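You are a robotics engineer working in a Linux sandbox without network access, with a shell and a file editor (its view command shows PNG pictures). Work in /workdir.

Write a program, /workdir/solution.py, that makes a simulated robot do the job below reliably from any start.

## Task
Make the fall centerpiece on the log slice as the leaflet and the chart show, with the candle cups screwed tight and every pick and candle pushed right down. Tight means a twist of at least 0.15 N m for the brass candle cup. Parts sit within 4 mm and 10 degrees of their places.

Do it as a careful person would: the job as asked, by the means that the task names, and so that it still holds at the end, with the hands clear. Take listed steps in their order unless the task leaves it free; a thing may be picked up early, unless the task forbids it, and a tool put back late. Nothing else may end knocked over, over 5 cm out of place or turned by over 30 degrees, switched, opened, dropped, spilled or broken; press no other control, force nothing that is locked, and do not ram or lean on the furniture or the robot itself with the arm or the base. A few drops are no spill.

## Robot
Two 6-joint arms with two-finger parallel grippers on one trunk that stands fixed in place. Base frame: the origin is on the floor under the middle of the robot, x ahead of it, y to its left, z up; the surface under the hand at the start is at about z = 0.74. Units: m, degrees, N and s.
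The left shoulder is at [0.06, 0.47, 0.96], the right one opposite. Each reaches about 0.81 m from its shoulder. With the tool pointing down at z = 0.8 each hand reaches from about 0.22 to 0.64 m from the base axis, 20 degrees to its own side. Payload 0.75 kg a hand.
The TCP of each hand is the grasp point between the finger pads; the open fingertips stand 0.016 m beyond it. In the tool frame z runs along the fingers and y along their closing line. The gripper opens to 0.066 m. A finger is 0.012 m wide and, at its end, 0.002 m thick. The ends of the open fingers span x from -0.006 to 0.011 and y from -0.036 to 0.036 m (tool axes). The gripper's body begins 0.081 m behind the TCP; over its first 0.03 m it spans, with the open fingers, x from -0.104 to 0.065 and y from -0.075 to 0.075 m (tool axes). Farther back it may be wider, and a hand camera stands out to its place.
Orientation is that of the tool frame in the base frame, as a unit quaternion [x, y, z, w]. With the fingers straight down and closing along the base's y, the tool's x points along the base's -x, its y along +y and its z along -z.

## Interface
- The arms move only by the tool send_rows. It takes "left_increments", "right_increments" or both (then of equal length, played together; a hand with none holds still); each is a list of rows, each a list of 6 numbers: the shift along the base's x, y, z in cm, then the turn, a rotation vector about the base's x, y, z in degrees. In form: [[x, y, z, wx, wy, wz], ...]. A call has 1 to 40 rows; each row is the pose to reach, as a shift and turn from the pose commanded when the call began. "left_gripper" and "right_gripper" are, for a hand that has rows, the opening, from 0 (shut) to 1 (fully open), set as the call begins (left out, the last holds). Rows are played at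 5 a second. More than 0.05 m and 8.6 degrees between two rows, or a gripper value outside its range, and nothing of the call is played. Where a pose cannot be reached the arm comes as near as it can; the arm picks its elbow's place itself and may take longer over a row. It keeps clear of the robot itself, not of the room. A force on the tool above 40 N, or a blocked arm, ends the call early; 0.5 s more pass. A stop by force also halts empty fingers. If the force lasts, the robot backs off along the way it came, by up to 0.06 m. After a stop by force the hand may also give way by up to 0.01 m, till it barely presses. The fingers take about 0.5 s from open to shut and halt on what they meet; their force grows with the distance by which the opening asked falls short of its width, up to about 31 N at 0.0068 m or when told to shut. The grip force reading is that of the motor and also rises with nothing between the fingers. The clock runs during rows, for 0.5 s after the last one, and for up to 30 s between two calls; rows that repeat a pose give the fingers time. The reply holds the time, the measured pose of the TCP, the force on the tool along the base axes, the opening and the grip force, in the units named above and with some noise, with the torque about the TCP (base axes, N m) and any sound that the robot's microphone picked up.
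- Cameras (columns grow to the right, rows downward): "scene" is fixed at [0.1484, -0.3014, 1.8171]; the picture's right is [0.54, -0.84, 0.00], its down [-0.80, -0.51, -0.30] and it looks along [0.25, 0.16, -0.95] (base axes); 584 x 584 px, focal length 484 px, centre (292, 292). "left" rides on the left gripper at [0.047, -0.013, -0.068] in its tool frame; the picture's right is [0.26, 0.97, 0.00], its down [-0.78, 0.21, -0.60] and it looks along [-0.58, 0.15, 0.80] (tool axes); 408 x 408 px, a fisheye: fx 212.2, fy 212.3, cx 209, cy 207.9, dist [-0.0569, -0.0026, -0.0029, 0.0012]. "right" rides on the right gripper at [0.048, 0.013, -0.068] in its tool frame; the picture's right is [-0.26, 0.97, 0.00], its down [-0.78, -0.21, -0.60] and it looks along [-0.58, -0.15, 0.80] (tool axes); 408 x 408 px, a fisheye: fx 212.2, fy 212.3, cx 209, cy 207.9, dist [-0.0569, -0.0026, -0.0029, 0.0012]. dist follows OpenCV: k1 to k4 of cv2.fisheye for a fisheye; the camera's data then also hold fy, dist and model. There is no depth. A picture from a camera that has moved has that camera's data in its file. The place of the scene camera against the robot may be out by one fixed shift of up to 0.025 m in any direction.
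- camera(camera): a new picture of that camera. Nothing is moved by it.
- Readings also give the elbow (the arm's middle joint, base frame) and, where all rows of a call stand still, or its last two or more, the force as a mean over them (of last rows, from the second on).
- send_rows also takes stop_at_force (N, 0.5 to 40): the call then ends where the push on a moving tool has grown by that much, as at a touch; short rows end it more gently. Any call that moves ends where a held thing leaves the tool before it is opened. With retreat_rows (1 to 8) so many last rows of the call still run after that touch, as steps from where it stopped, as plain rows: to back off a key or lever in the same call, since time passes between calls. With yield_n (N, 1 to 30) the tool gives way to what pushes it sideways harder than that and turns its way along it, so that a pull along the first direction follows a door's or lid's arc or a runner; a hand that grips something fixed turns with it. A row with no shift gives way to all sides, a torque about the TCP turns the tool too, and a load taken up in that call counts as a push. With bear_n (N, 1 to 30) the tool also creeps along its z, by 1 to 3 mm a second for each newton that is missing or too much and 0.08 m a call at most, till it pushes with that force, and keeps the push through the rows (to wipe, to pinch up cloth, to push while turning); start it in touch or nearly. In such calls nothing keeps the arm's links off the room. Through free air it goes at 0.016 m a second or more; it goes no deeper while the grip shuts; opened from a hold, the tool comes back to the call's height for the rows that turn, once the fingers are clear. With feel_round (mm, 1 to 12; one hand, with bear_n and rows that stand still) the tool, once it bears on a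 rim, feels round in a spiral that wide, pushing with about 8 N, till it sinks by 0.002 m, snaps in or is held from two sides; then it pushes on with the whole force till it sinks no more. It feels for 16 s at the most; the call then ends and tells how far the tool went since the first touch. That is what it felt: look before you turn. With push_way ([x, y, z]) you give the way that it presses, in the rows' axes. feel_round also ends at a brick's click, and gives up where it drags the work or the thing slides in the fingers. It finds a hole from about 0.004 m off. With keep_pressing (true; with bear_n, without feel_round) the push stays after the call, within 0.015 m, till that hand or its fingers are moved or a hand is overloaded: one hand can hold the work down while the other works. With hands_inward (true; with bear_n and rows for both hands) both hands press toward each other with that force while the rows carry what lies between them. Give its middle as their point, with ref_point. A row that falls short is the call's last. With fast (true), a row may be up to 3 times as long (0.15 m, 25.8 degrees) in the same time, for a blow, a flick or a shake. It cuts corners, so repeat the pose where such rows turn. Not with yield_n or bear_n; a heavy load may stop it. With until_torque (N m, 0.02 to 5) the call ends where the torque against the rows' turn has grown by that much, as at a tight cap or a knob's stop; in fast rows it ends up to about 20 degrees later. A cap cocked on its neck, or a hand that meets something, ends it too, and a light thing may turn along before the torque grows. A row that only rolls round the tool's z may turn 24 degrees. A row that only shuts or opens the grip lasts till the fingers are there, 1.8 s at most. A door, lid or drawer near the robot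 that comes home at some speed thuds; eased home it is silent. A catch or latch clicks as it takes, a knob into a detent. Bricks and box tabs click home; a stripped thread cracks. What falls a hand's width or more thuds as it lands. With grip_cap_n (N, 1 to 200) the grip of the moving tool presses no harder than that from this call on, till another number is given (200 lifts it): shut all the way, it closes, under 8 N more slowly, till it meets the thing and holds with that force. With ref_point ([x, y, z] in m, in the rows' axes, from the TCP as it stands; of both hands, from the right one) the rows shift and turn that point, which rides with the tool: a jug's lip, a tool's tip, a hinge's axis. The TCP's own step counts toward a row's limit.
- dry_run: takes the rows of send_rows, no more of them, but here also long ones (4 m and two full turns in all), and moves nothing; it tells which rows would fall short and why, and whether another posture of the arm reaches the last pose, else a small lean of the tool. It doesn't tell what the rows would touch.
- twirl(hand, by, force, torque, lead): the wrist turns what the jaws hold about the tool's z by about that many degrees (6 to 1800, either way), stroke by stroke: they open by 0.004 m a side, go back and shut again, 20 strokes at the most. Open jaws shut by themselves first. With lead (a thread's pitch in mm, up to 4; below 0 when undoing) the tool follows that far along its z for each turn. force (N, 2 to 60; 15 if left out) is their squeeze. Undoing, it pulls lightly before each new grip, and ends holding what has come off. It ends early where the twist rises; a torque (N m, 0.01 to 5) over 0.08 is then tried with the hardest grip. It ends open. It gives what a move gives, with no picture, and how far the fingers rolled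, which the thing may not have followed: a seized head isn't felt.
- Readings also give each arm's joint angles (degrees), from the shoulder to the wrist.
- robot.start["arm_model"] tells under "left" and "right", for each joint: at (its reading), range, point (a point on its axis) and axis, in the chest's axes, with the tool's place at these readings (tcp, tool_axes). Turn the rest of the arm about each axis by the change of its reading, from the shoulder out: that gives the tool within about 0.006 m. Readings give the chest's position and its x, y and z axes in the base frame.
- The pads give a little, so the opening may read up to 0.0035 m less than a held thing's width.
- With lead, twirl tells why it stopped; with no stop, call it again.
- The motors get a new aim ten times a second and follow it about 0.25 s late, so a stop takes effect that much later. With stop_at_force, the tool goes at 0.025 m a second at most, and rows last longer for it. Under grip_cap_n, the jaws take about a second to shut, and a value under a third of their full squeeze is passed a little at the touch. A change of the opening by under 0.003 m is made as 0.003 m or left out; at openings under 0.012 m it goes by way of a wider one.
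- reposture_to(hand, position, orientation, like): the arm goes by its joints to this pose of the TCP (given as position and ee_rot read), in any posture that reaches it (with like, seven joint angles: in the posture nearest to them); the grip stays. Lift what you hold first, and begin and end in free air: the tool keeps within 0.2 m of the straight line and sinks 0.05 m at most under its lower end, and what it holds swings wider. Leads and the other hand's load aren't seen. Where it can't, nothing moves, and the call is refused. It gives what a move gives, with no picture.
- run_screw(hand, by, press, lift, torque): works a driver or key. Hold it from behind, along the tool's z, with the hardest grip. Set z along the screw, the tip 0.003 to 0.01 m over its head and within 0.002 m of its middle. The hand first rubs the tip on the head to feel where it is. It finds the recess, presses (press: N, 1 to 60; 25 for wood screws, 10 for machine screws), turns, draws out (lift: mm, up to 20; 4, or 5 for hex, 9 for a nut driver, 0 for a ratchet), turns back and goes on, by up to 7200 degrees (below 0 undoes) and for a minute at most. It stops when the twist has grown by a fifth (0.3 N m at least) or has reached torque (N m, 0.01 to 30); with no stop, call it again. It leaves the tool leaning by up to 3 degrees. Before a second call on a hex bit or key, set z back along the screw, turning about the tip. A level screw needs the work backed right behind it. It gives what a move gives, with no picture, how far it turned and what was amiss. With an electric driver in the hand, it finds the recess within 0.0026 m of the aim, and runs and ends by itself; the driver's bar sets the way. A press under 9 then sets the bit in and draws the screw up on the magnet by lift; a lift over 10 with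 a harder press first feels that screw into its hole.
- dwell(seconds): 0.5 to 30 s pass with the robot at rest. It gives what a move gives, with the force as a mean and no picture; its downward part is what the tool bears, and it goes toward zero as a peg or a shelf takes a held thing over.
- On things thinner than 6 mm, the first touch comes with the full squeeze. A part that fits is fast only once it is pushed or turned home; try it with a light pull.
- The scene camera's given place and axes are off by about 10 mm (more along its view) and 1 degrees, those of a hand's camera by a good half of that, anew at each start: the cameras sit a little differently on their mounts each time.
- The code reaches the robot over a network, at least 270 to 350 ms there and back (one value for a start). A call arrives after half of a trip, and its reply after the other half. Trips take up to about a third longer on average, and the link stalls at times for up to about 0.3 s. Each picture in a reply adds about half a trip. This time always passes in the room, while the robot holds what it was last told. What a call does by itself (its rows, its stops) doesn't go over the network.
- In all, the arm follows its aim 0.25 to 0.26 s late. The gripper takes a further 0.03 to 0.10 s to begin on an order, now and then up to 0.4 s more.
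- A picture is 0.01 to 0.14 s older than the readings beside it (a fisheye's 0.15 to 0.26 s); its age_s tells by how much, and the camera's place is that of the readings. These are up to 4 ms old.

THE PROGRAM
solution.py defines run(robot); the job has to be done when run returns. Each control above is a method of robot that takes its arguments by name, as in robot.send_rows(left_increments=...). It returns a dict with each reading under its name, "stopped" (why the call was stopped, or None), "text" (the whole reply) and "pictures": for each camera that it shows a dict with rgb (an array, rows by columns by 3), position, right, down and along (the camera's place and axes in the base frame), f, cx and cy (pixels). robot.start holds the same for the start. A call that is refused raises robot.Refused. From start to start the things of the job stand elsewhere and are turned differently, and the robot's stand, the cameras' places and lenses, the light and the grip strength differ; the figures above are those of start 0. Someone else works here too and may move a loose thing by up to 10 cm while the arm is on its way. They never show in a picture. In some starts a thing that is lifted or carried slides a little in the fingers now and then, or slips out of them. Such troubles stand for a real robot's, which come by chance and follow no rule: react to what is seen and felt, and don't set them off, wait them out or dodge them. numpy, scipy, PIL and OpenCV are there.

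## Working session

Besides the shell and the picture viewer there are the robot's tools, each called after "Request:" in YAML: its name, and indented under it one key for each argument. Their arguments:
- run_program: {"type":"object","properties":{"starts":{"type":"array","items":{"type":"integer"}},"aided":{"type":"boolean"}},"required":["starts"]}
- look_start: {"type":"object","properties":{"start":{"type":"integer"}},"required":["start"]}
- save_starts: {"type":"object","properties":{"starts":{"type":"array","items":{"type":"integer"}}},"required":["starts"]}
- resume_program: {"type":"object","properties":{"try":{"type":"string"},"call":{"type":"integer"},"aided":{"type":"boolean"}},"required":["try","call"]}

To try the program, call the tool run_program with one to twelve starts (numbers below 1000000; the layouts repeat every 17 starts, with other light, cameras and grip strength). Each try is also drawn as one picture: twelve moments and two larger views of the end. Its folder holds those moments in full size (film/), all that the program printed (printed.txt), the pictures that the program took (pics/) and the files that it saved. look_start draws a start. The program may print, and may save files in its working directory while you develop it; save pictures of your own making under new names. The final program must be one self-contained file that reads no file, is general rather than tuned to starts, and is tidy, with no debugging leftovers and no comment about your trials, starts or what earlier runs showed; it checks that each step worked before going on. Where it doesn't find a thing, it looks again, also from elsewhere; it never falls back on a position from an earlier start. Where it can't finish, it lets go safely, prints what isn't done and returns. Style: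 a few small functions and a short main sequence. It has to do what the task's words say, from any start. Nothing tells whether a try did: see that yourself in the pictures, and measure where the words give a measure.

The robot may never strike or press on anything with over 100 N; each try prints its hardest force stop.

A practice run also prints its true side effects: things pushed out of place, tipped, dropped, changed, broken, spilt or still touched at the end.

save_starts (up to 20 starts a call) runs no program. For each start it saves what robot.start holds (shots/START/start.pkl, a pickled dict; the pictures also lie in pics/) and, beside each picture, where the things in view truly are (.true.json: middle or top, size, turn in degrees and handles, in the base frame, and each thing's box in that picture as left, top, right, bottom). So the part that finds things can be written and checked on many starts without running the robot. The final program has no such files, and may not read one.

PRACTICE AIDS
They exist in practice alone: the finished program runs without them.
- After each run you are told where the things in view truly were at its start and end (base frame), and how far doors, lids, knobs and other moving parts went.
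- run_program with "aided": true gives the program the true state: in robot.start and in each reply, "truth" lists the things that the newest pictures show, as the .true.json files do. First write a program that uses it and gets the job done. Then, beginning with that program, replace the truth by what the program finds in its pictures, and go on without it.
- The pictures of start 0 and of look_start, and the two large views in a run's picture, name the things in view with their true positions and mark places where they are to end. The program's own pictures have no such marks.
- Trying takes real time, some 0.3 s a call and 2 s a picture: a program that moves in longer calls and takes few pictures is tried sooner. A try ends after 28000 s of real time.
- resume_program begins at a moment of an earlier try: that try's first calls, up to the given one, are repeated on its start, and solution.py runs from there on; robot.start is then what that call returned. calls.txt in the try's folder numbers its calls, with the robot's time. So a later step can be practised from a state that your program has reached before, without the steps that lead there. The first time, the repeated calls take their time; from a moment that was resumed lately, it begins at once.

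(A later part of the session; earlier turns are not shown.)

Request:
resume_program:
  try: "024_start15"
  call: 138
  aided: true

```text
start 15: the program ran to its end; ended at 372 s after 53 calls; force stops 0; side effects: none; picture: runs/025_start15/film.png
truly, at the start (base frame, m): drilled log slice middle [0.436, -0.062, 0.76], turned -91.0 degrees; green hydrangea pick middle [0.45, -0.298, 0.783], turned -90.0 degrees; orange pumpkin pick middle [0.45, -0.37, 0.782], turned -43.0 degrees; red rose pick middle [0.442, -0.547, 0.753], turned -51.0 degrees; pine cone pick middle [0.347, -0.286, 0.779], turned -109.0 degrees; orange pumpkin pick middle [0.237, -0.497, 0.774], turned -150.0 degrees; white rose pick middle [0.379, -0.371, 0.777], turned 145.0 degrees; white rose pick middle [0.38, 0.148, 0.777], turned -168.0 degrees; orange pumpkin pick middle [0.438, 0.424, 0.762], turned 63.0 degrees; pine cone pick middle [0.451, 0.147, 0.787], turned -74.0 degrees; red rose pick middle [0.334, 0.336, 0.753], turned -5.0 degrees; orange pumpkin pick middle [0.378, 0.22, 0.782], turned 20.0 degrees; green hydrangea pick middle [0.45, 0.22, 0.783], turned 67.0 degrees; little chalk sign middle [0.521, 0.22, 0.782], turned -90.0 degrees; yellow taper candle middle [0.522, -0.37, 0.807], turned -90.0 degrees; yellow taper candle middle [0.522, 0.148, 0.807], turned -90.0 degrees
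truly, at the end (base frame, m): drilled log slice middle [0.436, -0.062, 0.76], turned -91.0 degrees; green hydrangea pick middle [0.45, -0.298, 0.783], turned -90.0 degrees; orange pumpkin pick middle [0.45, -0.37, 0.782], turned -43.0 degrees; red rose pick middle [0.442, -0.547, 0.753], turned -51.0 degrees; pine cone pick middle [0.347, -0.286, 0.779], turned -109.0 degrees; orange pumpkin pick middle [0.237, -0.497, 0.774], turned -150.0 degrees; white rose pick middle [0.379, -0.371, 0.777], turned 145.0 degrees; white rose pick middle [0.38, 0.148, 0.777], turned -168.0 degrees; orange pumpkin pick middle [0.438, 0.424, 0.762], turned 63.0 degrees; pine cone pick middle [0.451, 0.147, 0.787], turned -74.0 degrees; red rose pick middle [0.334, 0.336, 0.753], turned -5.0 degrees; orange pumpkin pick middle [0.378, 0.22, 0.782], turned 20.0 degrees; green hydrangea pick middle [0.45, 0.22, 0.783], turned 67.0 degrees; little chalk sign middle [0.317, -0.059, 0.786], turned -91.0 degrees; yellow taper candle middle [0.522, -0.37, 0.807], turned -90.0 degrees; yellow taper candle middle [0.522, 0.148, 0.807], turned -90.0 degrees
```

```bash
cd /workdir; cat $(ls -d runs/* | tail -1)/notes.txt | cut -c1-220
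```

```text
plan sign left  [inf 1.4]
  there: likeness 0.74 change [-3.   1.3  0. ]
  at part p [513.7 224.4 796.8] tilt 6.5 F [-0.4 -0.1  0.5] Tq [0.0, 0.05, 0.01] w 0.0245 0.0 
  gripped p [518.8 226.4 797.2] tilt 6.8 F [ 5.9 -2.2  2.8] Tq [-0.02, -0.1, 0.03] w 0.005 24.0 
  lifted p [514.5 228.7 818.9] tilt 6.1 F [ 1.5 -0.6 -1.8] Tq [-0.02, -0.03, -0.02] w 0.005 24.4 
  pre [ 1.6 -3.1 -3.8] [-0.113 -0.018  0.993]
   slack -2.5 mm
  hold: likeness 0.64 centre [ 4.5 -1.2  1.9] tip [ 2.1  0.  42.9] axis [-0.058  0.029  0.998]
  holes [ 1 10 11] [ 0.2 -1.   0.2]
  poke [ 0.4 -1.2 -7. ] p [315.8 -54.3 815.7] tilt 4.0 F [-0.2 -1.1  1.8] Tq [-0.07, -0.01, -0.02] w 0.005 23.7 
  pushed [  0.9  -1.5 -23.1] p [316.3 -54.5 799.5] tilt 4.2 F [-2.4  5.5  9.2] Tq [0.04, 0.06, 0.04] w 0.005 23.7 
  TRUE ([0.317, -0.059, 0.786], 0, [0.752, 0.819]) [ 0.3162 -0.0581  0.801 ]
Traceback (most recent call last):
  File "solution.py", line 11, in run
    seat_part(sc,arm,part,hold,goal); let_go(arm,kind,hold); arm.look(); note('  TRUE',trus(robot,kind.name.split()[-1],part.centre),part.centre); park(arm); note('CALL',robot.n)
                                                                                                                                                   ~~~~^^^^^
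  File "/workdir/src/c_log.py", line 84, in park
    arm.line(shifted(arm.tool, UP * max(0, 0.97 - arm.tool[2, 3])), step=0.02)
    ~~~~~~~~^^^^^^^^^^^^^^^^^^^^^^^^^^^^^^^^^^^^^^^^^^^^^^^^^^^^^^^^^^^^^^^^^^
  File "/workdir/src/b_arm.py", line 138, in line
    raise Trouble("the way is out of reach")
kit.Trouble: the way is out of reach
```

```bash
cd /workdir; ls; wc -l src/*.py dev/*.py; cat src/a_geometry.py src/b_arm.py
```

```text
dev
mont.py
pics
runs
shots
solution.py
src
start0
  179 src/a_geometry.py
  176 src/b_arm.py
  163 src/c_log.py
   77 src/d_parts.py
  188 src/e_vision.py
   71 src/f_survey.py
  190 src/g_plan.py
  115 src/h_handle.py
   71 src/i_insert.py
   24 dev/base.py
   64 dev/geo.py
   96 dev/kit.py
   39 dev/pnp.py
   10 dev/truth.py
 1463 total
"""Makes the fall centerpiece on the log slice."""
from functools import lru_cache

import cv2
import numpy as np
from scipy import ndimage
from scipy.optimize import least_squares
from scipy.spatial.distance import cdist
from scipy.spatial.transform import Rotation

TABLE_Z = 0.74
RACK_Z = 0.776
LOG_Z = 0.78
LOG_RADIUS = 0.15
UP = np.array([0.0, 0.0, 1.0])


class Trouble(Exception):
    """A step did not work."""


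# ---------------------------------------------------------------- geometry

def unit(v):
    v = np.asarray(v, float)
    return v / (np.linalg.norm(v, axis=-1, keepdims=True) + 1e-12)


def norm(v):
    return np.linalg.norm(v, axis=-1)


def angle(a, b):
    """Degrees between two directions."""
    return np.degrees(np.arccos(np.clip(np.sum(unit(a) * unit(b), -1), -1, 1)))


def turn(vector):
    return cv2.Rodrigues(np.array(vector, float))[0]


def turn_vector(R):
    return cv2.Rodrigues(np.ascontiguousarray(R))[0].ravel()


def rot_y(a):
    c, s = np.cos(a), np.sin(a)
    return np.array([[c, 0, s], [0, 1, 0], [-s, 0, c]])


def rot_z(a):
    c, s = np.cos(a), np.sin(a)
    return np.array([[c, -s, 0], [s, c, 0], [0, 0, 1]])


def pose(p, R=np.eye(3)):
    T = np.eye(4)
    T[:3, :3], T[:3, 3] = R, p
    return T


def pose6(v):
    return pose(v[:3], turn(v[3:6]))


def inverse(T):
    return pose(-T[:3, :3].T @ T[:3, 3], T[:3, :3].T)


def apply(T, points):
    return np.asarray(points) @ T[:3, :3].T + T[:3, 3]


def shifted(T, by):
    return pose(T[:3, 3] + by, T[:3, :3])


def align(a, b):
    """The smallest turn that takes direction a to direction b."""
    return turn(unit(np.cross(a, b)) * np.radians(angle(a, b)))


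def hand_turn(heading, lean=0.0):
    """Tool axes: fingers down, then leant by `lean` toward `heading`, the camera's way of looking."""
    return rot_z(np.radians(heading)) @ rot_y(np.radians(180 - lean))


def heading_of(v):
    return np.degrees(np.arctan2(v[1], v[0]))


def level(heading):
    return np.array([np.cos(np.radians(heading)), np.sin(np.radians(heading)), 0.0])


def across(axis):
    """Two unit vectors square to the axis."""
    u = unit(np.cross(axis, UP if abs(axis[2]) < 0.9 else [1, 0, 0]))
    return u, np.cross(axis, u)


def ring(radius, degrees):
    """Points of the log's frame at these angles from the sign's slot."""
    a = np.radians(degrees)
    return -radius * np.c_[np.cos(a), np.sin(a), 0 * a]


HOLE_ANGLES = 32 + 26.9 * np.arange(6)
HOLES = ring(0.12, np.r_[0, HOLE_ANGLES, -HOLE_ANGLES])
STUDS = ring(0.042, [60, 180, -60])


# -------------------------------------------------------------- kinematics

SIDE = {"left": 1, "right": -1}
LINKS = np.array([[0, 0, 0], [0.05955, 0, 0.3], [0, 0, 0.2], [0, 0, 0.1], [0, 0, 0.1047], [0, 0, 0.0951]])
JOINT_TURNS = (rot_z, rot_y, rot_y, rot_z, rot_y, rot_z)
JOINT_LOW = np.radians([-170, -100, 30, -120, 14, -168])
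JOINT_HIGH = np.radians([170, 67, 160, 120, 120, 168])
JOINT_PLAY = np.radians([0.2, 0.5, 0.25, 0.05, 0.05, 0.1])
STIFFNESS = np.array([73, 235, 280, 40, 87, 8.0])
MOUNTS = {"left": [0.0486, -0.0135, -0.0676, -0.5433, -0.4165, 1.264],
          "right": [0.0479, 0.0126, -0.0672, -0.4486, -0.5817, 1.7588]}


def shoulder(hand):
    return np.array([0.06, 0.47 * SIDE[hand], 0.96])


def chain(hand, q):
    """The places of the joints, and the tool's pose."""
    R, points = np.eye(3), [shoulder(hand)]
    for joint, link, a in zip(JOINT_TURNS, LINKS, q):
        R = R @ joint(a)
        points.append(points[-1] + R @ link)
    return np.array(points), pose(points[-1], R)


def forward(hand, q):
    return chain(hand, q)[1]


def backward(hand, T):
    """Joint angles for a tool pose, elbow up; None beyond reach."""
    w = T[:3, 3] - 0.1998 * T[:3, 2] - shoulder(hand)
    upper, fore, bend = np.hypot(0.05955, 0.3), 0.3, np.arctan2(0.05955, 0.3)
    c = (w @ w - upper ** 2 - fore ** 2) / (2 * upper * fore)
    if abs(c) > 1:
        return None
    e = np.arccos(c)
    q1 = np.arctan2(w[1], w[0])
    q2 = np.arctan2(np.hypot(w[0], w[1]), w[2]) - np.arctan2(fore * np.sin(e), upper + fore * c) - bend
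    M = (rot_z(q1) @ rot_y(q2 + e + bend)).T @ T[:3, :3]
    return np.array([q1, q2, e + bend, np.arctan2(M[1, 2], M[0, 2]),
                     np.arccos(np.clip(M[2, 2], -1, 1)), np.arctan2(M[2, 1], -M[2, 0])])


def reach(hand, T):
    """Joint angles for a pose that lies well within the joints' ranges, else None."""
    q = backward(hand, T)
    return q if q is not None and (q > JOINT_LOW).all() and (q < JOINT_HIGH).all() else None


def joint_error(q, model):
    """True less read joint angles: fixed offsets, and a part that goes with the weight on each joint."""
    up = (rot_y(q[1] + q[2]) @ rot_z(q[3]) @ rot_y(q[4]))[2]
    fore = np.sin(q[1] + q[2])
    loads = [0, np.sin(q[1]), fore, fore * np.sin(q[3]) * np.sin(q[4]), up[0], 0]
    return model[:6] + model[12:18] * loads


def jacobian(hand, q, point):
    """How a point that rides on the tool, and the tool's turn, follow the joints (6 by 6)."""
    places, R, columns = chain(hand, q)[0], np.eye(3), []
    for joint, place, a in zip(JOINT_TURNS, places, q):
        axis = R[:, 1 if joint is rot_y else 2]
        columns.append(np.r_[np.cross(axis, point - place), axis])
        R = R @ joint(a)
    return np.array(columns).T
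# ------------------------------------------------------- arms and cameras

class View:
    """A picture from a hand's camera, and where the camera truly was."""

    def __init__(self, arm, picture):
        self.arm, self.q, self.rgb = arm, arm.q, picture["rgb"]
        self.hands = [(arm.other.tool, arm.other.width)]
        self.focal = np.array([picture["f"], picture["fy"]])
        self.centre = np.array([picture["cx"], picture["cy"]])
        self.dist = np.array(picture["dist"])
        u, _, v = np.linalg.svd(np.array([picture["right"], picture["down"], picture["along"]]).T)
        self.told = inverse(forward(arm.hand, arm.q)) @ pose(picture["position"], u @ v)
        self.tool, self.T = self.poses(arm.model)
        self.hands.append((self.tool, arm.width))

    def poses(self, model):
        """Where the tool and the camera were by this model of the arm's errors."""
        mount = pose6(MOUNTS[self.arm.hand])
        tool = forward(self.arm.hand, self.q + joint_error(self.q, model)) @ self.told @ inverse(mount)
        return tool, tool @ pose6(model[6:12]) @ mount

    def stretch(self, t):
        k, t2 = self.dist, t * t
        return 1 + t2 * (k[0] + t2 * (k[1] + t2 * (k[2] + t2 * k[3])))

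    def project(self, points, T=None):
        p = apply(inverse(self.T if T is None else T), points)
        r = np.hypot(p[..., 0], p[..., 1]) + 1e-12
        t = np.minimum(np.arctan2(r, p[..., 2]), 1.5)
        return p[..., :2] * (t * self.stretch(t) / r)[..., None] * self.focal + self.centre

    def rays(self, pixels):
        x = (np.asarray(pixels, float) - self.centre) / self.focal
        t = bent = norm(x) + 1e-12
        for _ in range(10):
            t = np.minimum(bent / self.stretch(t), 1.5)
        return np.concatenate([x * (np.sin(t) / bent)[..., None], np.cos(t)[..., None]], -1) @ self.T[:3, :3].T

    def on_level(self, pixels, z):
        d = self.rays(pixels)
        return self.T[:3, 3] + d * ((z - self.T[2, 3]) / np.minimum(d[..., 2], -1e-3))[..., None]


class Arm:
    """One arm, moved by its true pose: `model` holds the errors of its joints and of its camera's mount."""

    USUAL = np.r_[np.zeros(12), np.radians([0, 0.35, 0.1, 0.6, 0.65, 0])]
    SPREAD = np.r_[np.radians([2, 1.5, 1, 3, 3, 3]), [0.01] * 3, np.radians([0.5] * 3),
                   np.radians([0.001, 0.15, 0.2, 0.15, 0.15, 0.001])]

    def __init__(self, robot, hand):
        self.robot, self.hand = robot, hand
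        self.model = self.USUAL.copy()
        self.other = None
        self.white = np.full(3, 120.0)
        self.read(robot.start)
        self.aim = self.q.copy()

    def read(self, reply):
        self.reply = reply
        self.q = np.radians(np.delete(reply[self.hand + "_joint angles"], 2))
        self.q[[0, 3, 5]] *= -SIDE[self.hand]
        told = pose(reply[self.hand + "_position"], Rotation.from_quat(reply[self.hand + "_ee_rot"]).as_matrix())
        finer = backward(self.hand, told)
        if finer is not None and np.abs(finer - self.q).max() < 0.02:
            self.q = finer
        self.width = reply[self.hand + "_gripper_width"]
        self.force = np.array(reply[self.hand + "_force"])

    @property
    def joints(self):
        return self.q + joint_error(self.q, self.model)

    @property
    def tool(self):
        return forward(self.hand, self.joints)

    @property
    def camera_mount(self):
        return pose6(self.model[6:12]) @ pose6(MOUNTS[self.hand])

    def do(self, control, **arguments):
        reply = getattr(self.robot, control)(**arguments)
        self.read(reply)
        self.other.read(reply)
        return reply

    def rows(self, rows, opening=None, **options):
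        options[self.hand + "_increments"] = [[float(x) for x in row] for row in rows]
        if opening is not None:
            options[self.hand + "_gripper"] = float(np.clip(opening / 0.066, 0, 1))
        return self.do("send_rows", **options)

    def look(self):
        return View(self, self.robot.camera(camera=self.hand)["pictures"][self.hand])

    def follow(self, path, rest=1, **options):
        """Takes the joints through these true angles, each aimed ahead by its friction. False if stopped."""
        path = np.array([q - joint_error(q, self.model) for q in path])
        steps = np.diff(np.vstack([self.q, path]), axis=0)
        slack, aims = np.clip(self.aim - self.q, -2 * JOINT_PLAY - 0.004, 2 * JOINT_PLAY + 0.004), []
        self.aim = self.q + slack
        for q, step, left in zip(path, steps, path[-1] - path + steps):
            way = np.sign(np.where(np.abs(step) > 0.002, step, left * (np.abs(left) > 0.0008)))
            slack = np.where((way != 0) & (slack * way < JOINT_PLAY), JOINT_PLAY * way, slack)
            aims.append(q + slack)
        aims += aims[-1:] * rest
        for first in range(0, len(aims), 40):
            start, rows = forward(self.hand, self.aim), []
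            for q in aims[first:first + 40]:
                T = forward(self.hand, q)
                rows.append(np.r_[100 * (T[:3, 3] - start[:3, 3]), np.degrees(turn_vector(T[:3, :3] @ start[:3, :3].T))])
            reply = self.rows(rows, **options)
            self.aim = aims[first:first + 40][-1]
            if "out of reach" in reply["text"]: note("OUT OF REACH", extra(reply))
            if reply["stopped"] or "out of reach" in reply["text"]:
                self.aim = self.q.copy()
                return False
        return True

    def swing(self, q, **options):
        """Moves by the joints, in free air."""
        start = self.joints
        poses = [forward(self.hand, start + s * (q - start)) for s in np.linspace(0, 1, 11)]
        need = max(max(norm(b[:3, 3] - a[:3, 3]) / 0.024, norm(turn_vector(b[:3, :3] @ a[:3, :3].T)) / 0.085)
                   for a, b in zip(poses, poses[1:]))
        self.aim = self.q + np.clip(self.aim - self.q, -JOINT_PLAY, JOINT_PLAY)
        return self.follow([start + s * (q - start) for s in eased(int(10 * need) + 2)], **options)

    def line(self, T, step=0.012, **options):
        """Moves the tool along a straight line."""
        start = self.tool
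        shift, twist = T[:3, 3] - start[:3, 3], turn_vector(T[:3, :3] @ start[:3, :3].T)
        count = int(max(norm(shift) / step, norm(twist) / 0.08)) + 1
        path = [backward(self.hand, pose(start[:3, 3] + s * shift, turn(s * twist) @ start[:3, :3])) for s in eased(count)]
        if any(q is None for q in path):
            raise Trouble("the way is out of reach")
        return self.follow(path, **options)

    def nudge(self, change, rest=1, **options):
        """Changes the joints' aims by a little."""
        a, b = forward(self.hand, self.aim), forward(self.hand, self.aim + change)
        row = np.r_[100 * (b[:3, 3] - a[:3, 3]), np.degrees(turn_vector(b[:3, :3] @ a[:3, :3].T))]
        self.aim = self.aim + change
        return self.rows([row / 2] + [row] * rest, **options)

    def steer(self, point, goal, down=0.0, push=0.0):
        """Joint change that brings a point of the tool over the goal, chiefly by the wrist, which has little
        friction, takes it `down` by so much and adds so many newtons of push."""
        place = apply(self.tool, point)
        J = jacobian(self.hand, self.joints, place)
        freedom = np.array([0.15, 0.02, 0.02, 1, 1, 0.01])
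        aside = freedom * (J[:2].T @ np.linalg.solve(J[:2] * freedom @ J[:2].T, 0.6 * (goal - place)[:2]))
        sink = J.T @ np.linalg.solve(J @ J.T + np.diag([1e-6] * 3 + [1e-2] * 3), [0, 0, -down, 0, 0, 0])
        return aside + sink - J[2] * push / STIFFNESS

    def lower(self, point, goal, force=5.0):
        """Lets a point of the tool straight down to the goal; stops where it meets something. Gives its height."""
        for _ in range(40):
            height = apply(self.tool, point)[2]
            off = norm((apply(self.tool, point) - goal)[:2])
            if self.force[2] > force or height < goal[2] + 0.0005:
                break
            self.nudge(self.steer(point, goal, min(height - goal[2] + 0.0005, 0.0008 if off > 0.0012 else 0.0025)), rest=2)
        return apply(self.tool, point)[2]

    def grip(self, opening, force=200):
        """Opens or shuts the fingers; gives the opening that they come to."""
        self.rows([np.zeros(6)] * 3, opening=opening, grip_cap_n=force)
        return self.width


def eased(count):
    s = np.arange(1, count + 1) / count
    return 0.5 * s + 0.25 * (1 - np.cos(np.pi * s))
```

```bash
cd /workdir; cat src/c_log.py src/d_parts.py
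```

```text
# ---------------------------------------------- the log, and calibration on it

def dark_spots(rgb):
    """Middles of the small dark spots that have bare wood all round them."""
    rgb = rgb.astype(np.float32)
    grey = rgb @ np.float32([0.5, 0.4, 0.1])
    ground = cv2.morphologyEx(cv2.GaussianBlur(grey, (0, 0), 0.7), cv2.MORPH_CLOSE, disc(11))
    count, labels, stats, _ = cv2.connectedComponentsWithStats(((grey < 0.7 * ground) & (ground > 45)).astype(np.uint8))
    spots = []
    for i in range(1, count):
        x, y, w, h, area = stats[i]
        if area < 3 or max(w, h) > 44 or min(x, y) < 4 or max(x + w, y + h) > len(grey) - 4:
            continue
        box = np.s_[y - 4:y + h + 4, x - 4:x + w + 4]
        spot = (labels[box] == i).astype(np.uint8)
        near, wider, widest = (cv2.dilate(spot, np.ones((n, n), np.uint8)) > 0 for n in (3, 5, 7))
        rim, rim_grey = rgb[box][widest & ~wider], grey[box][widest & ~wider]
        wood = (rim[:, 0] > 1.15 * rim[:, 2]) & (rim[:, 1] > 0.66 * rim[:, 0]) & (rim_grey > 0.7 * np.median(rim_grey))
        weight = np.clip(0.85 - grey[box] / (np.median(rim_grey) + 1), 0, 0.6) * near
        if wood.mean() > 0.95 and weight.max() > 0.2:
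            rows, columns = np.mgrid[box]
            spots.append([np.average(columns, weights=weight), np.average(rows, weights=weight)])
    return np.array(spots).reshape(-1, 2)


def disc(radius):
    return cv2.getStructuringElement(cv2.MORPH_ELLIPSE, (2 * radius + 1, 2 * radius + 1))


def match_holes(view, spots, log, gates=(12, 6, 2), stiffness=(10, 3)):
    """Pairs spots with the log's holes, from a rough pose: the pose, the holes' numbers, their pixels."""
    x, weights = np.zeros(6), np.repeat(stiffness, 3)
    for gate in gates:
        gaps = norm(view.project(apply(log @ pose6(x), HOLES))[:, None] - spots[None])
        holes = np.flatnonzero(gaps.min(1, initial=1e3) < gate)
        if len(holes) < 3:
            return log, holes[:0], spots[:0]
        seen = spots[gaps[holes].argmin(1)]
        x = least_squares(lambda x: np.r_[(view.project(apply(log @ pose6(x), HOLES[holes])) - seen).ravel(),
                                          x * weights], x, loss="soft_l1", f_scale=0.5).x
    good = norm(view.project(apply(log @ pose6(x), HOLES[holes])) - seen) < 0.8
    return log @ pose6(x), holes[good], seen[good]


def search_log(view, roughly=None):
    """Finds the ring of holes anywhere in a picture; `roughly`, a pose of the log, narrows its turn."""
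    spots = dark_spots(view.rgb)
    places = view.on_level(spots, LOG_Z)
    guesses = []
    for a in places:
        for b in places:
            half = norm(b - a) / 2
            if 0.04 < half < 0.118:
                centre = (a + b) / 2 + np.cross(UP, unit(b - a)) * np.sqrt(0.12 ** 2 - half ** 2)
                guesses.append((np.maximum(0, 1 - np.abs(norm(places - centre) - 0.12) / 0.015).sum(), centre, a))
    best = (None, [], [])
    for _, centre, spot in sorted(guesses, key=lambda g: -g[0])[:3]:
        for hole in HOLES:
            R = rot_z(np.radians(heading_of(spot - centre) - heading_of(hole)))
            if roughly is None or angle(R[:, 0], roughly[:3, 0]) < 14:
                best = max(best, match_holes(view, spots, pose(centre, R), (16, 8, 3, 2)), key=lambda m: len(m[1]))
    return best


def camera_pose(arm, target, heading, lean, roll, distance, sight=(-0.33, 0, 0.94)):
    """The tool's pose from which its camera sees the target along `sight`, a direction in the tool's axes."""
    R = turn(level(heading) * np.radians(roll)) @ hand_turn(heading, lean)
    return pose(target - R @ (unit(sight) * distance + arm.camera_mount[:3, 3]), R)


def within_reach(arm, T, lowest):
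    """Joint angles for this pose, lifted and drawn toward the shoulder as far as need be."""
    T = shifted(T, UP * max(0, lowest - T[2, 3]))
    for _ in range(40):
        q = reach(arm.hand, T)
        if q is not None:
            return q
        T = shifted(T, 0.01 * unit(shoulder(arm.hand) - T[:3, 3]) * [1, 1, 0])
    return None


def park(arm):
    """Draws the arm back to its own side."""
    arm.line(shifted(arm.tool, UP * max(0, 0.97 - arm.tool[2, 3])), step=0.02)
    arm.swing(backward(arm.hand, pose([0.30, 0.47 * SIDE[arm.hand], 1.05], hand_turn(0))))


def flat(log):
    return pose(np.r_[log[:2, 3], LOG_Z], rot_z(np.radians(heading_of(log[:3, 0]))))


def find_log(arm):
    """Looks about for the log's ring of holes, then squarely at it; gives the log's rough pose."""
    for x, y in ((0.42, -0.08), (0.42, 0.05), (0.42, -0.22), (0.30, -0.08), (0.54, -0.08)):
        target = np.array([x, y, LOG_Z])
        for distance in (0.36, 0.28, 0.32):
            outward = heading_of(target - shoulder(arm.hand))
            arm.swing(within_reach(arm, camera_pose(arm, target, outward, 10, 0, distance), 0.95), rest=3)
            log, holes, _ = search_log(arm.look())
            if len(holes) >= 11 and 0 in holes:
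                return flat(log)
            if len(holes) < 5:
                break
            target = flat(log)[:3, 3]
    raise Trouble("the log slice is not to be seen")


CALIBRATION_POSES = (
    (0, 0, 0, 0.26), (0, 30, 0, 0.30), (40, 25, 15, 0.24), (80, 0, 25, 0.22), (115, -20, 0, 0.25),
    (70, -25, -15, 0.30), (30, -20, 0, 0.22), (0, 5, -30, 0.24), (0, 35, 0, 0.22), (0, 5, 30, 0.24),
    (-30, -20, 0, 0.32), (-70, -25, 15, 0.22), (-115, -20, 0, 0.28), (-80, 0, -25, 0.24), (-40, 25, -15, 0.22),
    (0, 15, 0, 0.36))


def sight_log(arm, log):
    """Looks at the log in many postures; gives (view, holes, pixels) for each."""
    sightings = []
    outward = heading_of(log[:3, 3] - shoulder(arm.hand))
    for heading, lean, roll, distance in CALIBRATION_POSES:
        q = within_reach(arm, camera_pose(arm, log[:3, 3], outward + heading, lean, roll, distance), 0.93)
        if q is not None:
            arm.swing(q, rest=3)
            view = arm.look()
            _, holes, pixels = search_log(view, log)
            if len(holes) >= 6:
                sightings.append((view, holes, pixels))
    if len(sightings) < 8:
        raise Trouble("the %s camera saw too little of the log" % arm.hand)
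    return sightings


def fit_arms(arms, sightings, log):
    """Fits both arms' errors and the log's place to the sightings; gives the log's pose and each one's misfit."""
    def unpack(x):
        models = {arm: Arm.USUAL + Arm.SPREAD * m for arm, m in zip(arms, x[3:].reshape(2, -1))}
        return models, log @ pose([0.05 * x[0], 0.05 * x[1], 0], rot_z(0.2 * x[2]))

    def misfits(x):
        models, place = unpack(x)
        return [(view.project(apply(place, HOLES[holes]), view.poses(models[view.arm])[1]) - pixels).ravel()
                for view, holes, pixels in sightings]

    x = np.r_[0, 0, 0, np.concatenate([(arm.model - Arm.USUAL) / Arm.SPREAD for arm in arms])]
    for loss in ("soft_l1", "cauchy"):
        x = least_squares(lambda x: np.concatenate(misfits(x) + [0.7 * x]), x, loss=loss, max_nfev=40).x
    models, place = unpack(x)
    for arm in arms:
        arm.model = models[arm]
    return place, np.array([np.std(m) for m in misfits(x)])


def calibrate(arms):
    """Learns each arm's errors from its pictures of the log's holes; gives the log's pose."""
    sightings, log = [], None
    for arm in arms:
        park(arm.other)
        log = find_log(arm) if log is None else log
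        sightings += sight_log(arm, log)
    log, misfits = fit_arms(arms, sightings, log)
    note("calibration", misfits.round(2), log[:3, 3], heading_of(log[:3, 0]), [arm.model for arm in arms])
    if np.median(misfits) > 0.8:
        raise Trouble("the arms could not be calibrated")
    return log
# ------------------------------------------------------------------- parts
# A part's frame lies where it is gripped; its z points to the end that goes into the hole.

def solid(*rings):
    """Points on a solid of revolution, from (z, radius) in mm."""
    a = np.radians(np.arange(0, 360, 22.5))
    return np.vstack([np.c_[r * np.cos(a), r * np.sin(a), z + 0 * a] for z, r in rings]) / 1000


def block(x, y, z):
    """The corners of a box, from its spans in mm."""
    return np.stack(np.meshgrid(x, y, z), -1).reshape(-1, 3) / 1000


class Kind:
    """A sort of part: its head's colour and shape, how far its tip lies, its foot's colour and shape."""

    def __init__(self, name, count, colour, head, tip, squeeze, foot=None, foot_colour="green"):
        self.name, self.count, self.colour, self.head, self.squeeze = name, count, colour, head, squeeze
        self.tip = np.array([0, 0, tip / 1000])
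        self.radius = norm(head[:, :2]).max()
        self.is_pick = foot is None
        self.foot = solid((tip - 22, 2), (tip, 2)) if foot is None else foot
        self.foot_colour = foot_colour
        self.body = np.vstack([self.head, self.foot])


ROSE_HEAD = solid((-13, 12), (-4, 23), (4, 22), (11, 8))
PUMPKIN = Kind("pumpkin", 4, "orange", solid((-15, 11), (-9, 19), (0, 21), (9, 19), (15, 11)), 36, 25)
RED_ROSE = Kind("red rose", 2, "red", ROSE_HEAD, 36, 14)
WHITE_ROSE = Kind("white rose", 2, "white", ROSE_HEAD, 36, 14)
HYDRANGEA = Kind("hydrangea", 2, "green", solid((-20, 7), (-12, 18), (0, 22), (12, 18), (19, 7)), 40, 14)
CONE = Kind("pine cone", 2, "brown", solid((-27, 5), (-12, 17), (5, 21), (18, 11)), 42, 25)
SIGN = Kind("sign", 1, "slate", block((-29, 29), (-3, 3), (-17, 17)), 41, 30,
            block((-7, 7), (-1.2, 1.2), (17, 41)), "wood")
CUP = Kind("candle cup", 3, "gold", solid((-14, 14.5), (20, 13.5)), 20, 30, solid((8, 13.5), (20, 13.5)), "gold")
CANDLE = Kind("candle", 3, "gold", solid((-29, 1.5), (-15, 9.5), (50, 9.5)), 79, 25, solid((20, 9.7), (79, 9.7)), "gold")
KINDS = (PUMPKIN, RED_ROSE, WHITE_ROSE, HYDRANGEA, CONE, SIGN, CUP, CANDLE)


class Part:
    def __init__(self, kind, T, likeness):
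        self.kind, self.T, self.likeness = kind, T, likeness
        self.seat, self.bad_grasps = None, []

    @property
    def centre(self):
        return self.T[:3, 3]

    @property
    def axis(self):
        return self.T[:3, 2]

    @property
    def tilt(self):
        return angle(self.axis, -UP)


def distance_to(shape, T, points):
    """How far points lie outside a solid, taken as a drum (or a slab) with rounded edges."""
    p = np.abs(apply(inverse(T), points) - [0, 0, (shape[:, 2].max() + shape[:, 2].min()) / 2])
    (length, radius), height = shape[:, :2].max(0), np.ptp(shape[:, 2]) / 2
    edge = 0.7 * min(radius, height) * (len(shape) > 32)
    a = np.hypot(np.maximum(p[..., 0] - length + radius, 0), p[..., 1]) - radius + edge
    b = p[..., 2] - height + edge
    return np.hypot(np.maximum(a, 0), np.maximum(b, 0)) + np.minimum(np.maximum(a, b), 0) - edge


def pointed(T, axis):
    """The pose, turned so that its z lies along the axis."""
    return pose(T[:3, 3], align(T[:3, 2], axis + 1e-6) @ T[:3, :3])


def directions(count):
    """Unit vectors spread evenly over the sphere."""
    z, a = np.linspace(-1, 1, count), 2.39996 * np.arange(count)
    return np.c_[np.sqrt(1 - z * z) * np.cos(a), np.sqrt(1 - z * z) * np.sin(a), z]
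```

```bash
cd /workdir; cat src/e_vision.py src/f_survey.py
```

```text
# ------------------------------------------------------------------ seeing

ANY = (-9, 9)
COLOURS = {  # share of red, share of green, brightness against the table's, roughness
    "orange": ((0.48, 1), (0.283, 0.343), (0.35, 9), ANY),
    "red": ((0.40, 1), (0, 0.277), ANY, ANY),
    "green": ((0, 0.385), (0.362, 1), ANY, ANY),
    "brown": ((0.385, 0.495), (0.287, 0.347), (-9, 0.48), ANY),
    "gold": ((0.42, 1), (0.354, 1), ANY, ANY),
    "wood": ((0.365, 0.46), (0.32, 0.37), (0.5, 9), ANY),
    "slate": ((0, 0.36), (0, 0.357), (-9, 0.52), ANY),
    "white": ((0, 0.355), (0, 0.357), (0.55, 9), (0.016, 9)),
}
COLOUR_BLUR = np.float32([0.02, 0.015, 0.13, 0.016])
FINGER = ((14, 10, 4), (0, 12, 12), (-20, 20, 22), (-40, 28, 30), (-75, 30, 32))  # z, half width, thickness in mm


def blur(image, sigma):
    return cv2.GaussianBlur(image, (0, 0), sigma)


def table_grey(views):
    """What the table's grey looks like in these pictures."""
    c = np.vstack([view.rgb[clear_pixels(view) > 0][::23] for view in views]) + 1.0
    return np.median(c[(c.max(1) < 1.35 * c.min(1)) & (c.mean(1) > 70)], 0)


def clear_pixels(view):
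    """1 where neither the lens's edge nor a finger of either hand is in the way."""
    size = len(view.rgb)
    clear = cv2.circle(np.zeros((size, size), np.uint8), (size // 2, size // 2), int(0.49 * size), 1, -1)
    clear[int(0.87 * size):] = 0
    for tool, width in view.hands:
        for side in (-1, 1):
            inner = 500 * width - 1.5
            cuts = [block(np.linspace(-x, x, 5), side * (inner + np.linspace(0, t, 3)), z) for z, x, t in FINGER]
            for a, b in zip(cuts, cuts[1:]):
                points = apply(tool, np.vstack([a, b]))
                if angle(points.mean(0) - view.T[:3, 3], view.T[:3, 2]) < 75:
                    cv2.fillConvexPoly(clear, cv2.convexHull(view.project(points).astype(np.int32)), 0)
    return clear.astype(np.float32)


@lru_cache(maxsize=34)
def tones(view):
    """For each pixel: the four measures of COLOURS, and whether it is clear."""
    c = (blur(view.rgb.astype(np.float32), 0.7) + 2) / np.float32(view.arm.white)
    total = c.sum(2)
    red, green, light = c[..., 0] / total, c[..., 1] / total, np.log(total)
    grey = cv2.erode(np.float32((red < 0.355) & (green < 0.357) & (total > 1.4)), disc(2))
    smooth = blur(light * grey, 2) / (blur(grey, 2) + 1e-3)
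    rough = blur(np.abs(light - smooth) * grey, 2.5) / (blur(grey, 2.5) + 0.1)
    return np.dstack([red, green, total / 3, rough]), clear_pixels(view)


def share(values, colour):
    """How far these tones are of the colour, from 0 to 1."""
    low, high = np.float32(COLOURS[colour]).T
    return np.clip(np.minimum(values - low, high - values) / COLOUR_BLUR + 0.5, 0, 1).prod(-1)


def sample(image, view, points):
    pixels = view.project(points).astype(np.float32)
    return cv2.remap(image, pixels.reshape(len(pixels), -1, 2), None, cv2.INTER_LINEAR).reshape(
        pixels.shape[:-1] + image.shape[2:])


class Patch:
    """What a view shows round a point, on a plane square to the line of sight; all in the frame `frame`."""

    def __init__(self, view, point, half, frame=np.eye(4), count=44):
        self.eye = apply(inverse(frame), view.T[:3, 3])
        self.distance = norm(point - self.eye)
        self.axes = np.array([*across(unit(point - self.eye)), unit(point - self.eye)])
        self.half, self.count, self.step = half, count, 2 * half / (count - 1)
        self.grid = np.stack(np.meshgrid(*[np.linspace(-half, half, count)] * 2), -1).reshape(-1, 2)
        points = apply(frame, point + self.grid @ self.axes[:2])
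        self.tones, self.clear = (sample(image, view, points) for image in tones(view))

    def coloured(self, colour):
        """Each sample's share of a colour; the sign's letters and a cup's hollow are filled in."""
        values = share(self.tones, colour)
        if colour in ("slate", "gold"):
            square = values.reshape(self.count, -1)
            values = cv2.morphologyEx(square, cv2.MORPH_CLOSE, disc(round(0.008 / self.step))).ravel()
        return values

    def flat(self, points):
        p = (points - self.eye) @ self.axes.T
        return p[..., :2] * self.distance / p[..., 2:]

    def outside(self, points):
        """How far each sample lies outside the outline of a convex solid."""
        flat = self.flat(points)
        hull = flat[cv2.convexHull(np.float32(flat), returnPoints=False)[:, 0]]
        normals = unit((np.roll(hull, -1, 0) - hull)[:, ::-1] * [1, -1])
        return (self.grid @ normals.T - np.sum(hull * normals, 1)).max(1)

    def at(self, values, points):
        """Samples' values where these points show."""
        where = (self.flat(points) + self.half) / self.step
        return ndimage.map_coordinates(values.reshape(self.count, -1), np.moveaxis(where[..., ::-1], -1, 0), order=1)


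def fit_solids(patches, pieces, T, turns=(0, 0, 0), edges=(0.004, 0.0012), shift=0.01, slack=0):
    """Moves a part till its outlines match the patches. Pieces are (colour, solid, solid whose outline doesn't
    count); `turns` and `shift` tell how far its pose may be out, `slack` how far all pictures may be out sideways.
    Gives the pose and the likeness, from 0 to 1."""
    seen = np.concatenate([patch.coloured(colour) for colour, _, _ in pieces for patch in patches])
    clear = np.concatenate([patch.clear for patch in patches] * len(pieces)) > 0.5
    scale = np.r_[np.ones(3) * shift, np.radians(turns), slack]
    free = np.eye(7)[scale > 0] * scale

    def outside(x, which=1):
        x = x @ free
        return np.concatenate([np.ones(len(patch.grid)) if piece[which] is None else
                               patch.outside(apply(T @ pose6(x), piece[which]) + x[6] * patch.axes[0])
                               for piece in pieces for patch in patches])

    x = np.zeros(len(free))
    for edge in edges:
        used = clear & (outside(x) < 0.004 + 2 * edge) & (outside(x, 2) > 0.002)
        x = least_squares(lambda x: np.r_[(np.clip(0.5 - outside(x) / (2 * edge), 0, 1) - seen)[used], x],
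                          x, max_nfev=8, xtol=1e-2, ftol=1e-3, x_scale=1.0).x
    inner, outer = used & (outside(x) < -0.0005), used & (outside(x) > 0.0015)
    if slack: note("   slack %.1f mm" % (1000 * (x @ free)[6]))
    return T @ pose6(x @ free), seen[inner].sum() / (inner.sum() + 5) - seen[outer].sum() / (outer.sum() + 5)


def stem_direction(patches, kind, centre, ways):
    """Of these directions, the one along which a pick's stem shows best, and how well, from 0 to 1."""
    points = centre + ways[:, None] * (kind.tip[2] - np.array([0.012, 0.008, 0.004]))[:, None]
    found, tried = 0, 1
    for patch in patches:
        free = patch.clear * (norm(patch.grid - patch.flat(centre)) > (kind.radius + 0.002 if kind is HYDRANGEA else 0))
        free *= 1 - share(patch.tones, kind.colour) * (kind is not HYDRANGEA and kind is not WHITE_ROSE)
        found = found + patch.at(share(patch.tones, "green") * free, points).sum(1)
        tried = tried + patch.at(free, points).sum(1)
    score = found / (tried + 0.5 * len(patches))
    return unit(np.maximum(score - 0.7 * score.max(), 0) @ ways + 1e-9 * ways[0]), score.max()


def good_views(views, point, count):
    """The views that show a point best: near, and from different sides."""
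    def worth(view):
        pixel = view.project(point)
        shown = norm(pixel - view.centre) < 185 and tones(view)[1][int(pixel[1]), int(pixel[0])]
        return shown * (1.5 - 0.01 * max(0, angle(point - view.T[:3, 3], -UP) - 40)) / norm(point - view.T[:3, 3])
    return [view for view in sorted(views, key=worth, reverse=True)[:count] if worth(view) > 0]


def locate_pick(kind, views, point):
    head = [(kind.colour, kind.head, None)]
    patches = [Patch(view, point, 0.05, count=36) for view in views]
    T, likeness = fit_solids(patches, head, pose(point, hand_turn(90)), edges=(0.006, 0.002))
    if likeness < 0.4:
        return Part(kind, T, likeness)
    patches = [Patch(view, T[:3, 3], 0.048, count=56) for view in views]
    way, shown = stem_direction(patches, kind, T[:3, 3], directions(1500))
    if shown < 0.25:
        return Part(kind, T, likeness - 0.3 * (T[2, 3] < TABLE_Z + 0.028))
    both = head + [("green", kind.foot, kind.head)]
    T, _ = fit_solids(patches, both, pointed(T, way), (30, 30, 0), (0.003, 0.0015))
    return Part(kind, T, fit_solids(patches, head, T, edges=(0.002,))[1])


def lettering(patches, T, side):
    """How much chalk shows on one face of the sign."""
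    face = apply(T, block(np.linspace(-14, 14, 9), 3 * side, np.linspace(-6, 12, 7)))
    facing = [patch for patch in patches if side * unit(patch.eye - T[:3, 3]) @ T[:3, 1] > 0.25]
    return np.mean([1 - patch.at(share(patch.tones, "slate"), face) for patch in facing]) if facing else 0


def locate(kind, views, point):
    """Fits a part of this kind near the point, however it stands or lies. None if fewer than two views show it."""
    views = good_views(views, point, 6)
    if len(views) < 2:
        return None
    if kind.is_pick:
        return locate_pick(kind, views, point)
    patches = [Patch(view, point, 0.085 if kind is CANDLE else 0.05) for view in views]
    head = [(kind.colour, kind.head, solid((50, 12), (79, 12)) if kind is CANDLE else None)]
    part = Part(kind, *fit_solids(patches, head, pose(point, hand_turn(90)), (0, 0, 40 * (kind is SIGN))))
    if kind is SIGN:
        front, back = (lettering(patches, part.T, side) for side in (1, -1))
        part.T = part.T @ pose([0, 0, 0], rot_z(np.pi * (back > front + 0.1)))
        part.likeness -= 0.3 * (max(front, back) < 0.15)
    return part
# ------------------------------------------------------------------ survey

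def sweep(arm, log):
    """Pictures of the table on this arm's side of the log, from a grid of places above it."""
    views, side = [], SIDE[arm.hand]
    for row, y in enumerate((0.10, 0.23, 0.36, 0.49)):
        for x in (-0.18, -0.07, 0.04, 0.15)[::(-1) ** row]:
            target = np.r_[log[:2, 3] + [x, y * side], TABLE_Z]
            outward = target - shoulder(arm.hand)
            lean = np.clip(90 * (norm(outward[:2]) - 0.38), -12, 25)
            q = within_reach(arm, camera_pose(arm, target, heading_of(outward), lean, 0, 0.33, (-0.15, 0, 1)), 1.0)
            if q is not None:
                arm.swing(q, rest=3)
                views.append(arm.look())
    arm.white = table_grey(views)
    return views


def pile_up(views, layers, corner, shape, step):
    """Sums, at a lattice of points, the images that `layers` makes of each view."""
    axes = [c + s * np.arange(n) for c, n, s in zip(corner, shape, step)]
    total = np.zeros(shape + layers(views[0]).shape[2:], np.float32)
    for view in views:
        i, j = (np.flatnonzero(np.abs(axes[k] - view.T[k, 3]) < 0.33) for k in (0, 1))
        if len(i) and len(j):
            points = np.stack(np.meshgrid(axes[0][i], axes[1][j], axes[2], indexing="ij"), -1)
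            total[i[0]:i[-1] + 1, j[0]:j[-1] + 1] += sample(layers(view), view, points)
    return total


def spot_parts(views, log, kind):
    """The parts of a kind that these views show, the likeliest first."""
    def layers(view):
        values, clear = tones(view)
        return np.dstack([share(values, kind.colour) * clear, clear])

    corner, step = np.r_[0.14, log[1, 3] - 0.68, 0.752], np.array([0.005, 0.005, 0.012])
    total = pile_up(views, layers, corner, (int((log[0, 3] + 0.1) / 0.005), 272, 10), step)
    coloured, size = total[..., 0] / (total[..., 1] + 0.7), 1.8 if kind.is_pick else 1.0
    blob = ndimage.gaussian_filter(coloured, (size, size, 0.5)) - ndimage.gaussian_filter(coloured, (5, 5, 0.5))
    peaks = np.argwhere((blob == ndimage.maximum_filter(blob, (7, 7, 19))) & (blob > 0.2))
    peaks = sorted(peaks, key=lambda p: -blob[tuple(p)])[:kind.count + 5]
    found = [part for part in (locate(kind, views, corner + step * p) for p in peaks) if part]
    for part in found:
        x, _, z = part.centre
        on_the_chart = x > log[0, 3] + 0.165 + 0.58 * (z - TABLE_Z)
        too_high = z > LOG_Z + 0.015 + kind.tip[2] * np.cos(np.radians(min(part.tilt, 50)))
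        too_low = min(z, apply(part.T, kind.tip)[2] + 0.015) < TABLE_Z
        part.likeness -= 0.45 * (on_the_chart or too_high or too_low or x < 0.17)
    parts = []
    for part in sorted(found, key=lambda part: -part.likeness):
        if part.likeness > 0.5 and all(norm(part.centre - p.centre) > 0.025 for p in parts):
            parts.append(part)
    return parts


def relief(views, log):
    """Heights of whatever stands on the table, from where the views' patterns agree: (corner, step, heights)."""
    def layers(view):
        light = np.log(view.rgb.mean(2, dtype=np.float32) + 10)
        clear = cv2.erode(tones(view)[1], disc(4))
        pattern = np.tanh((blur(light, 1.8) - blur(light, 4.5)) / 0.03) * clear
        return np.dstack([pattern, pattern ** 2, clear])

    corner, step = np.r_[0.14, log[1, 3] - 0.75, TABLE_Z], 0.005
    total, squares, count = np.moveaxis(pile_up(views, layers, corner, (120, 300, 22), [step] * 3), -1, 0)
    pairs = np.maximum(count - 1, 0)
    agreement = (ndimage.gaussian_filter(total ** 2 - squares, 1.3)
                 / (ndimage.gaussian_filter((squares + 0.15 * count) * pairs, 1.3) + 3))
    heights = ndimage.median_filter(agreement.argmax(2) * (agreement.max(2) > 0.3), 3)
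    return corner, step, TABLE_Z + step * heights
```

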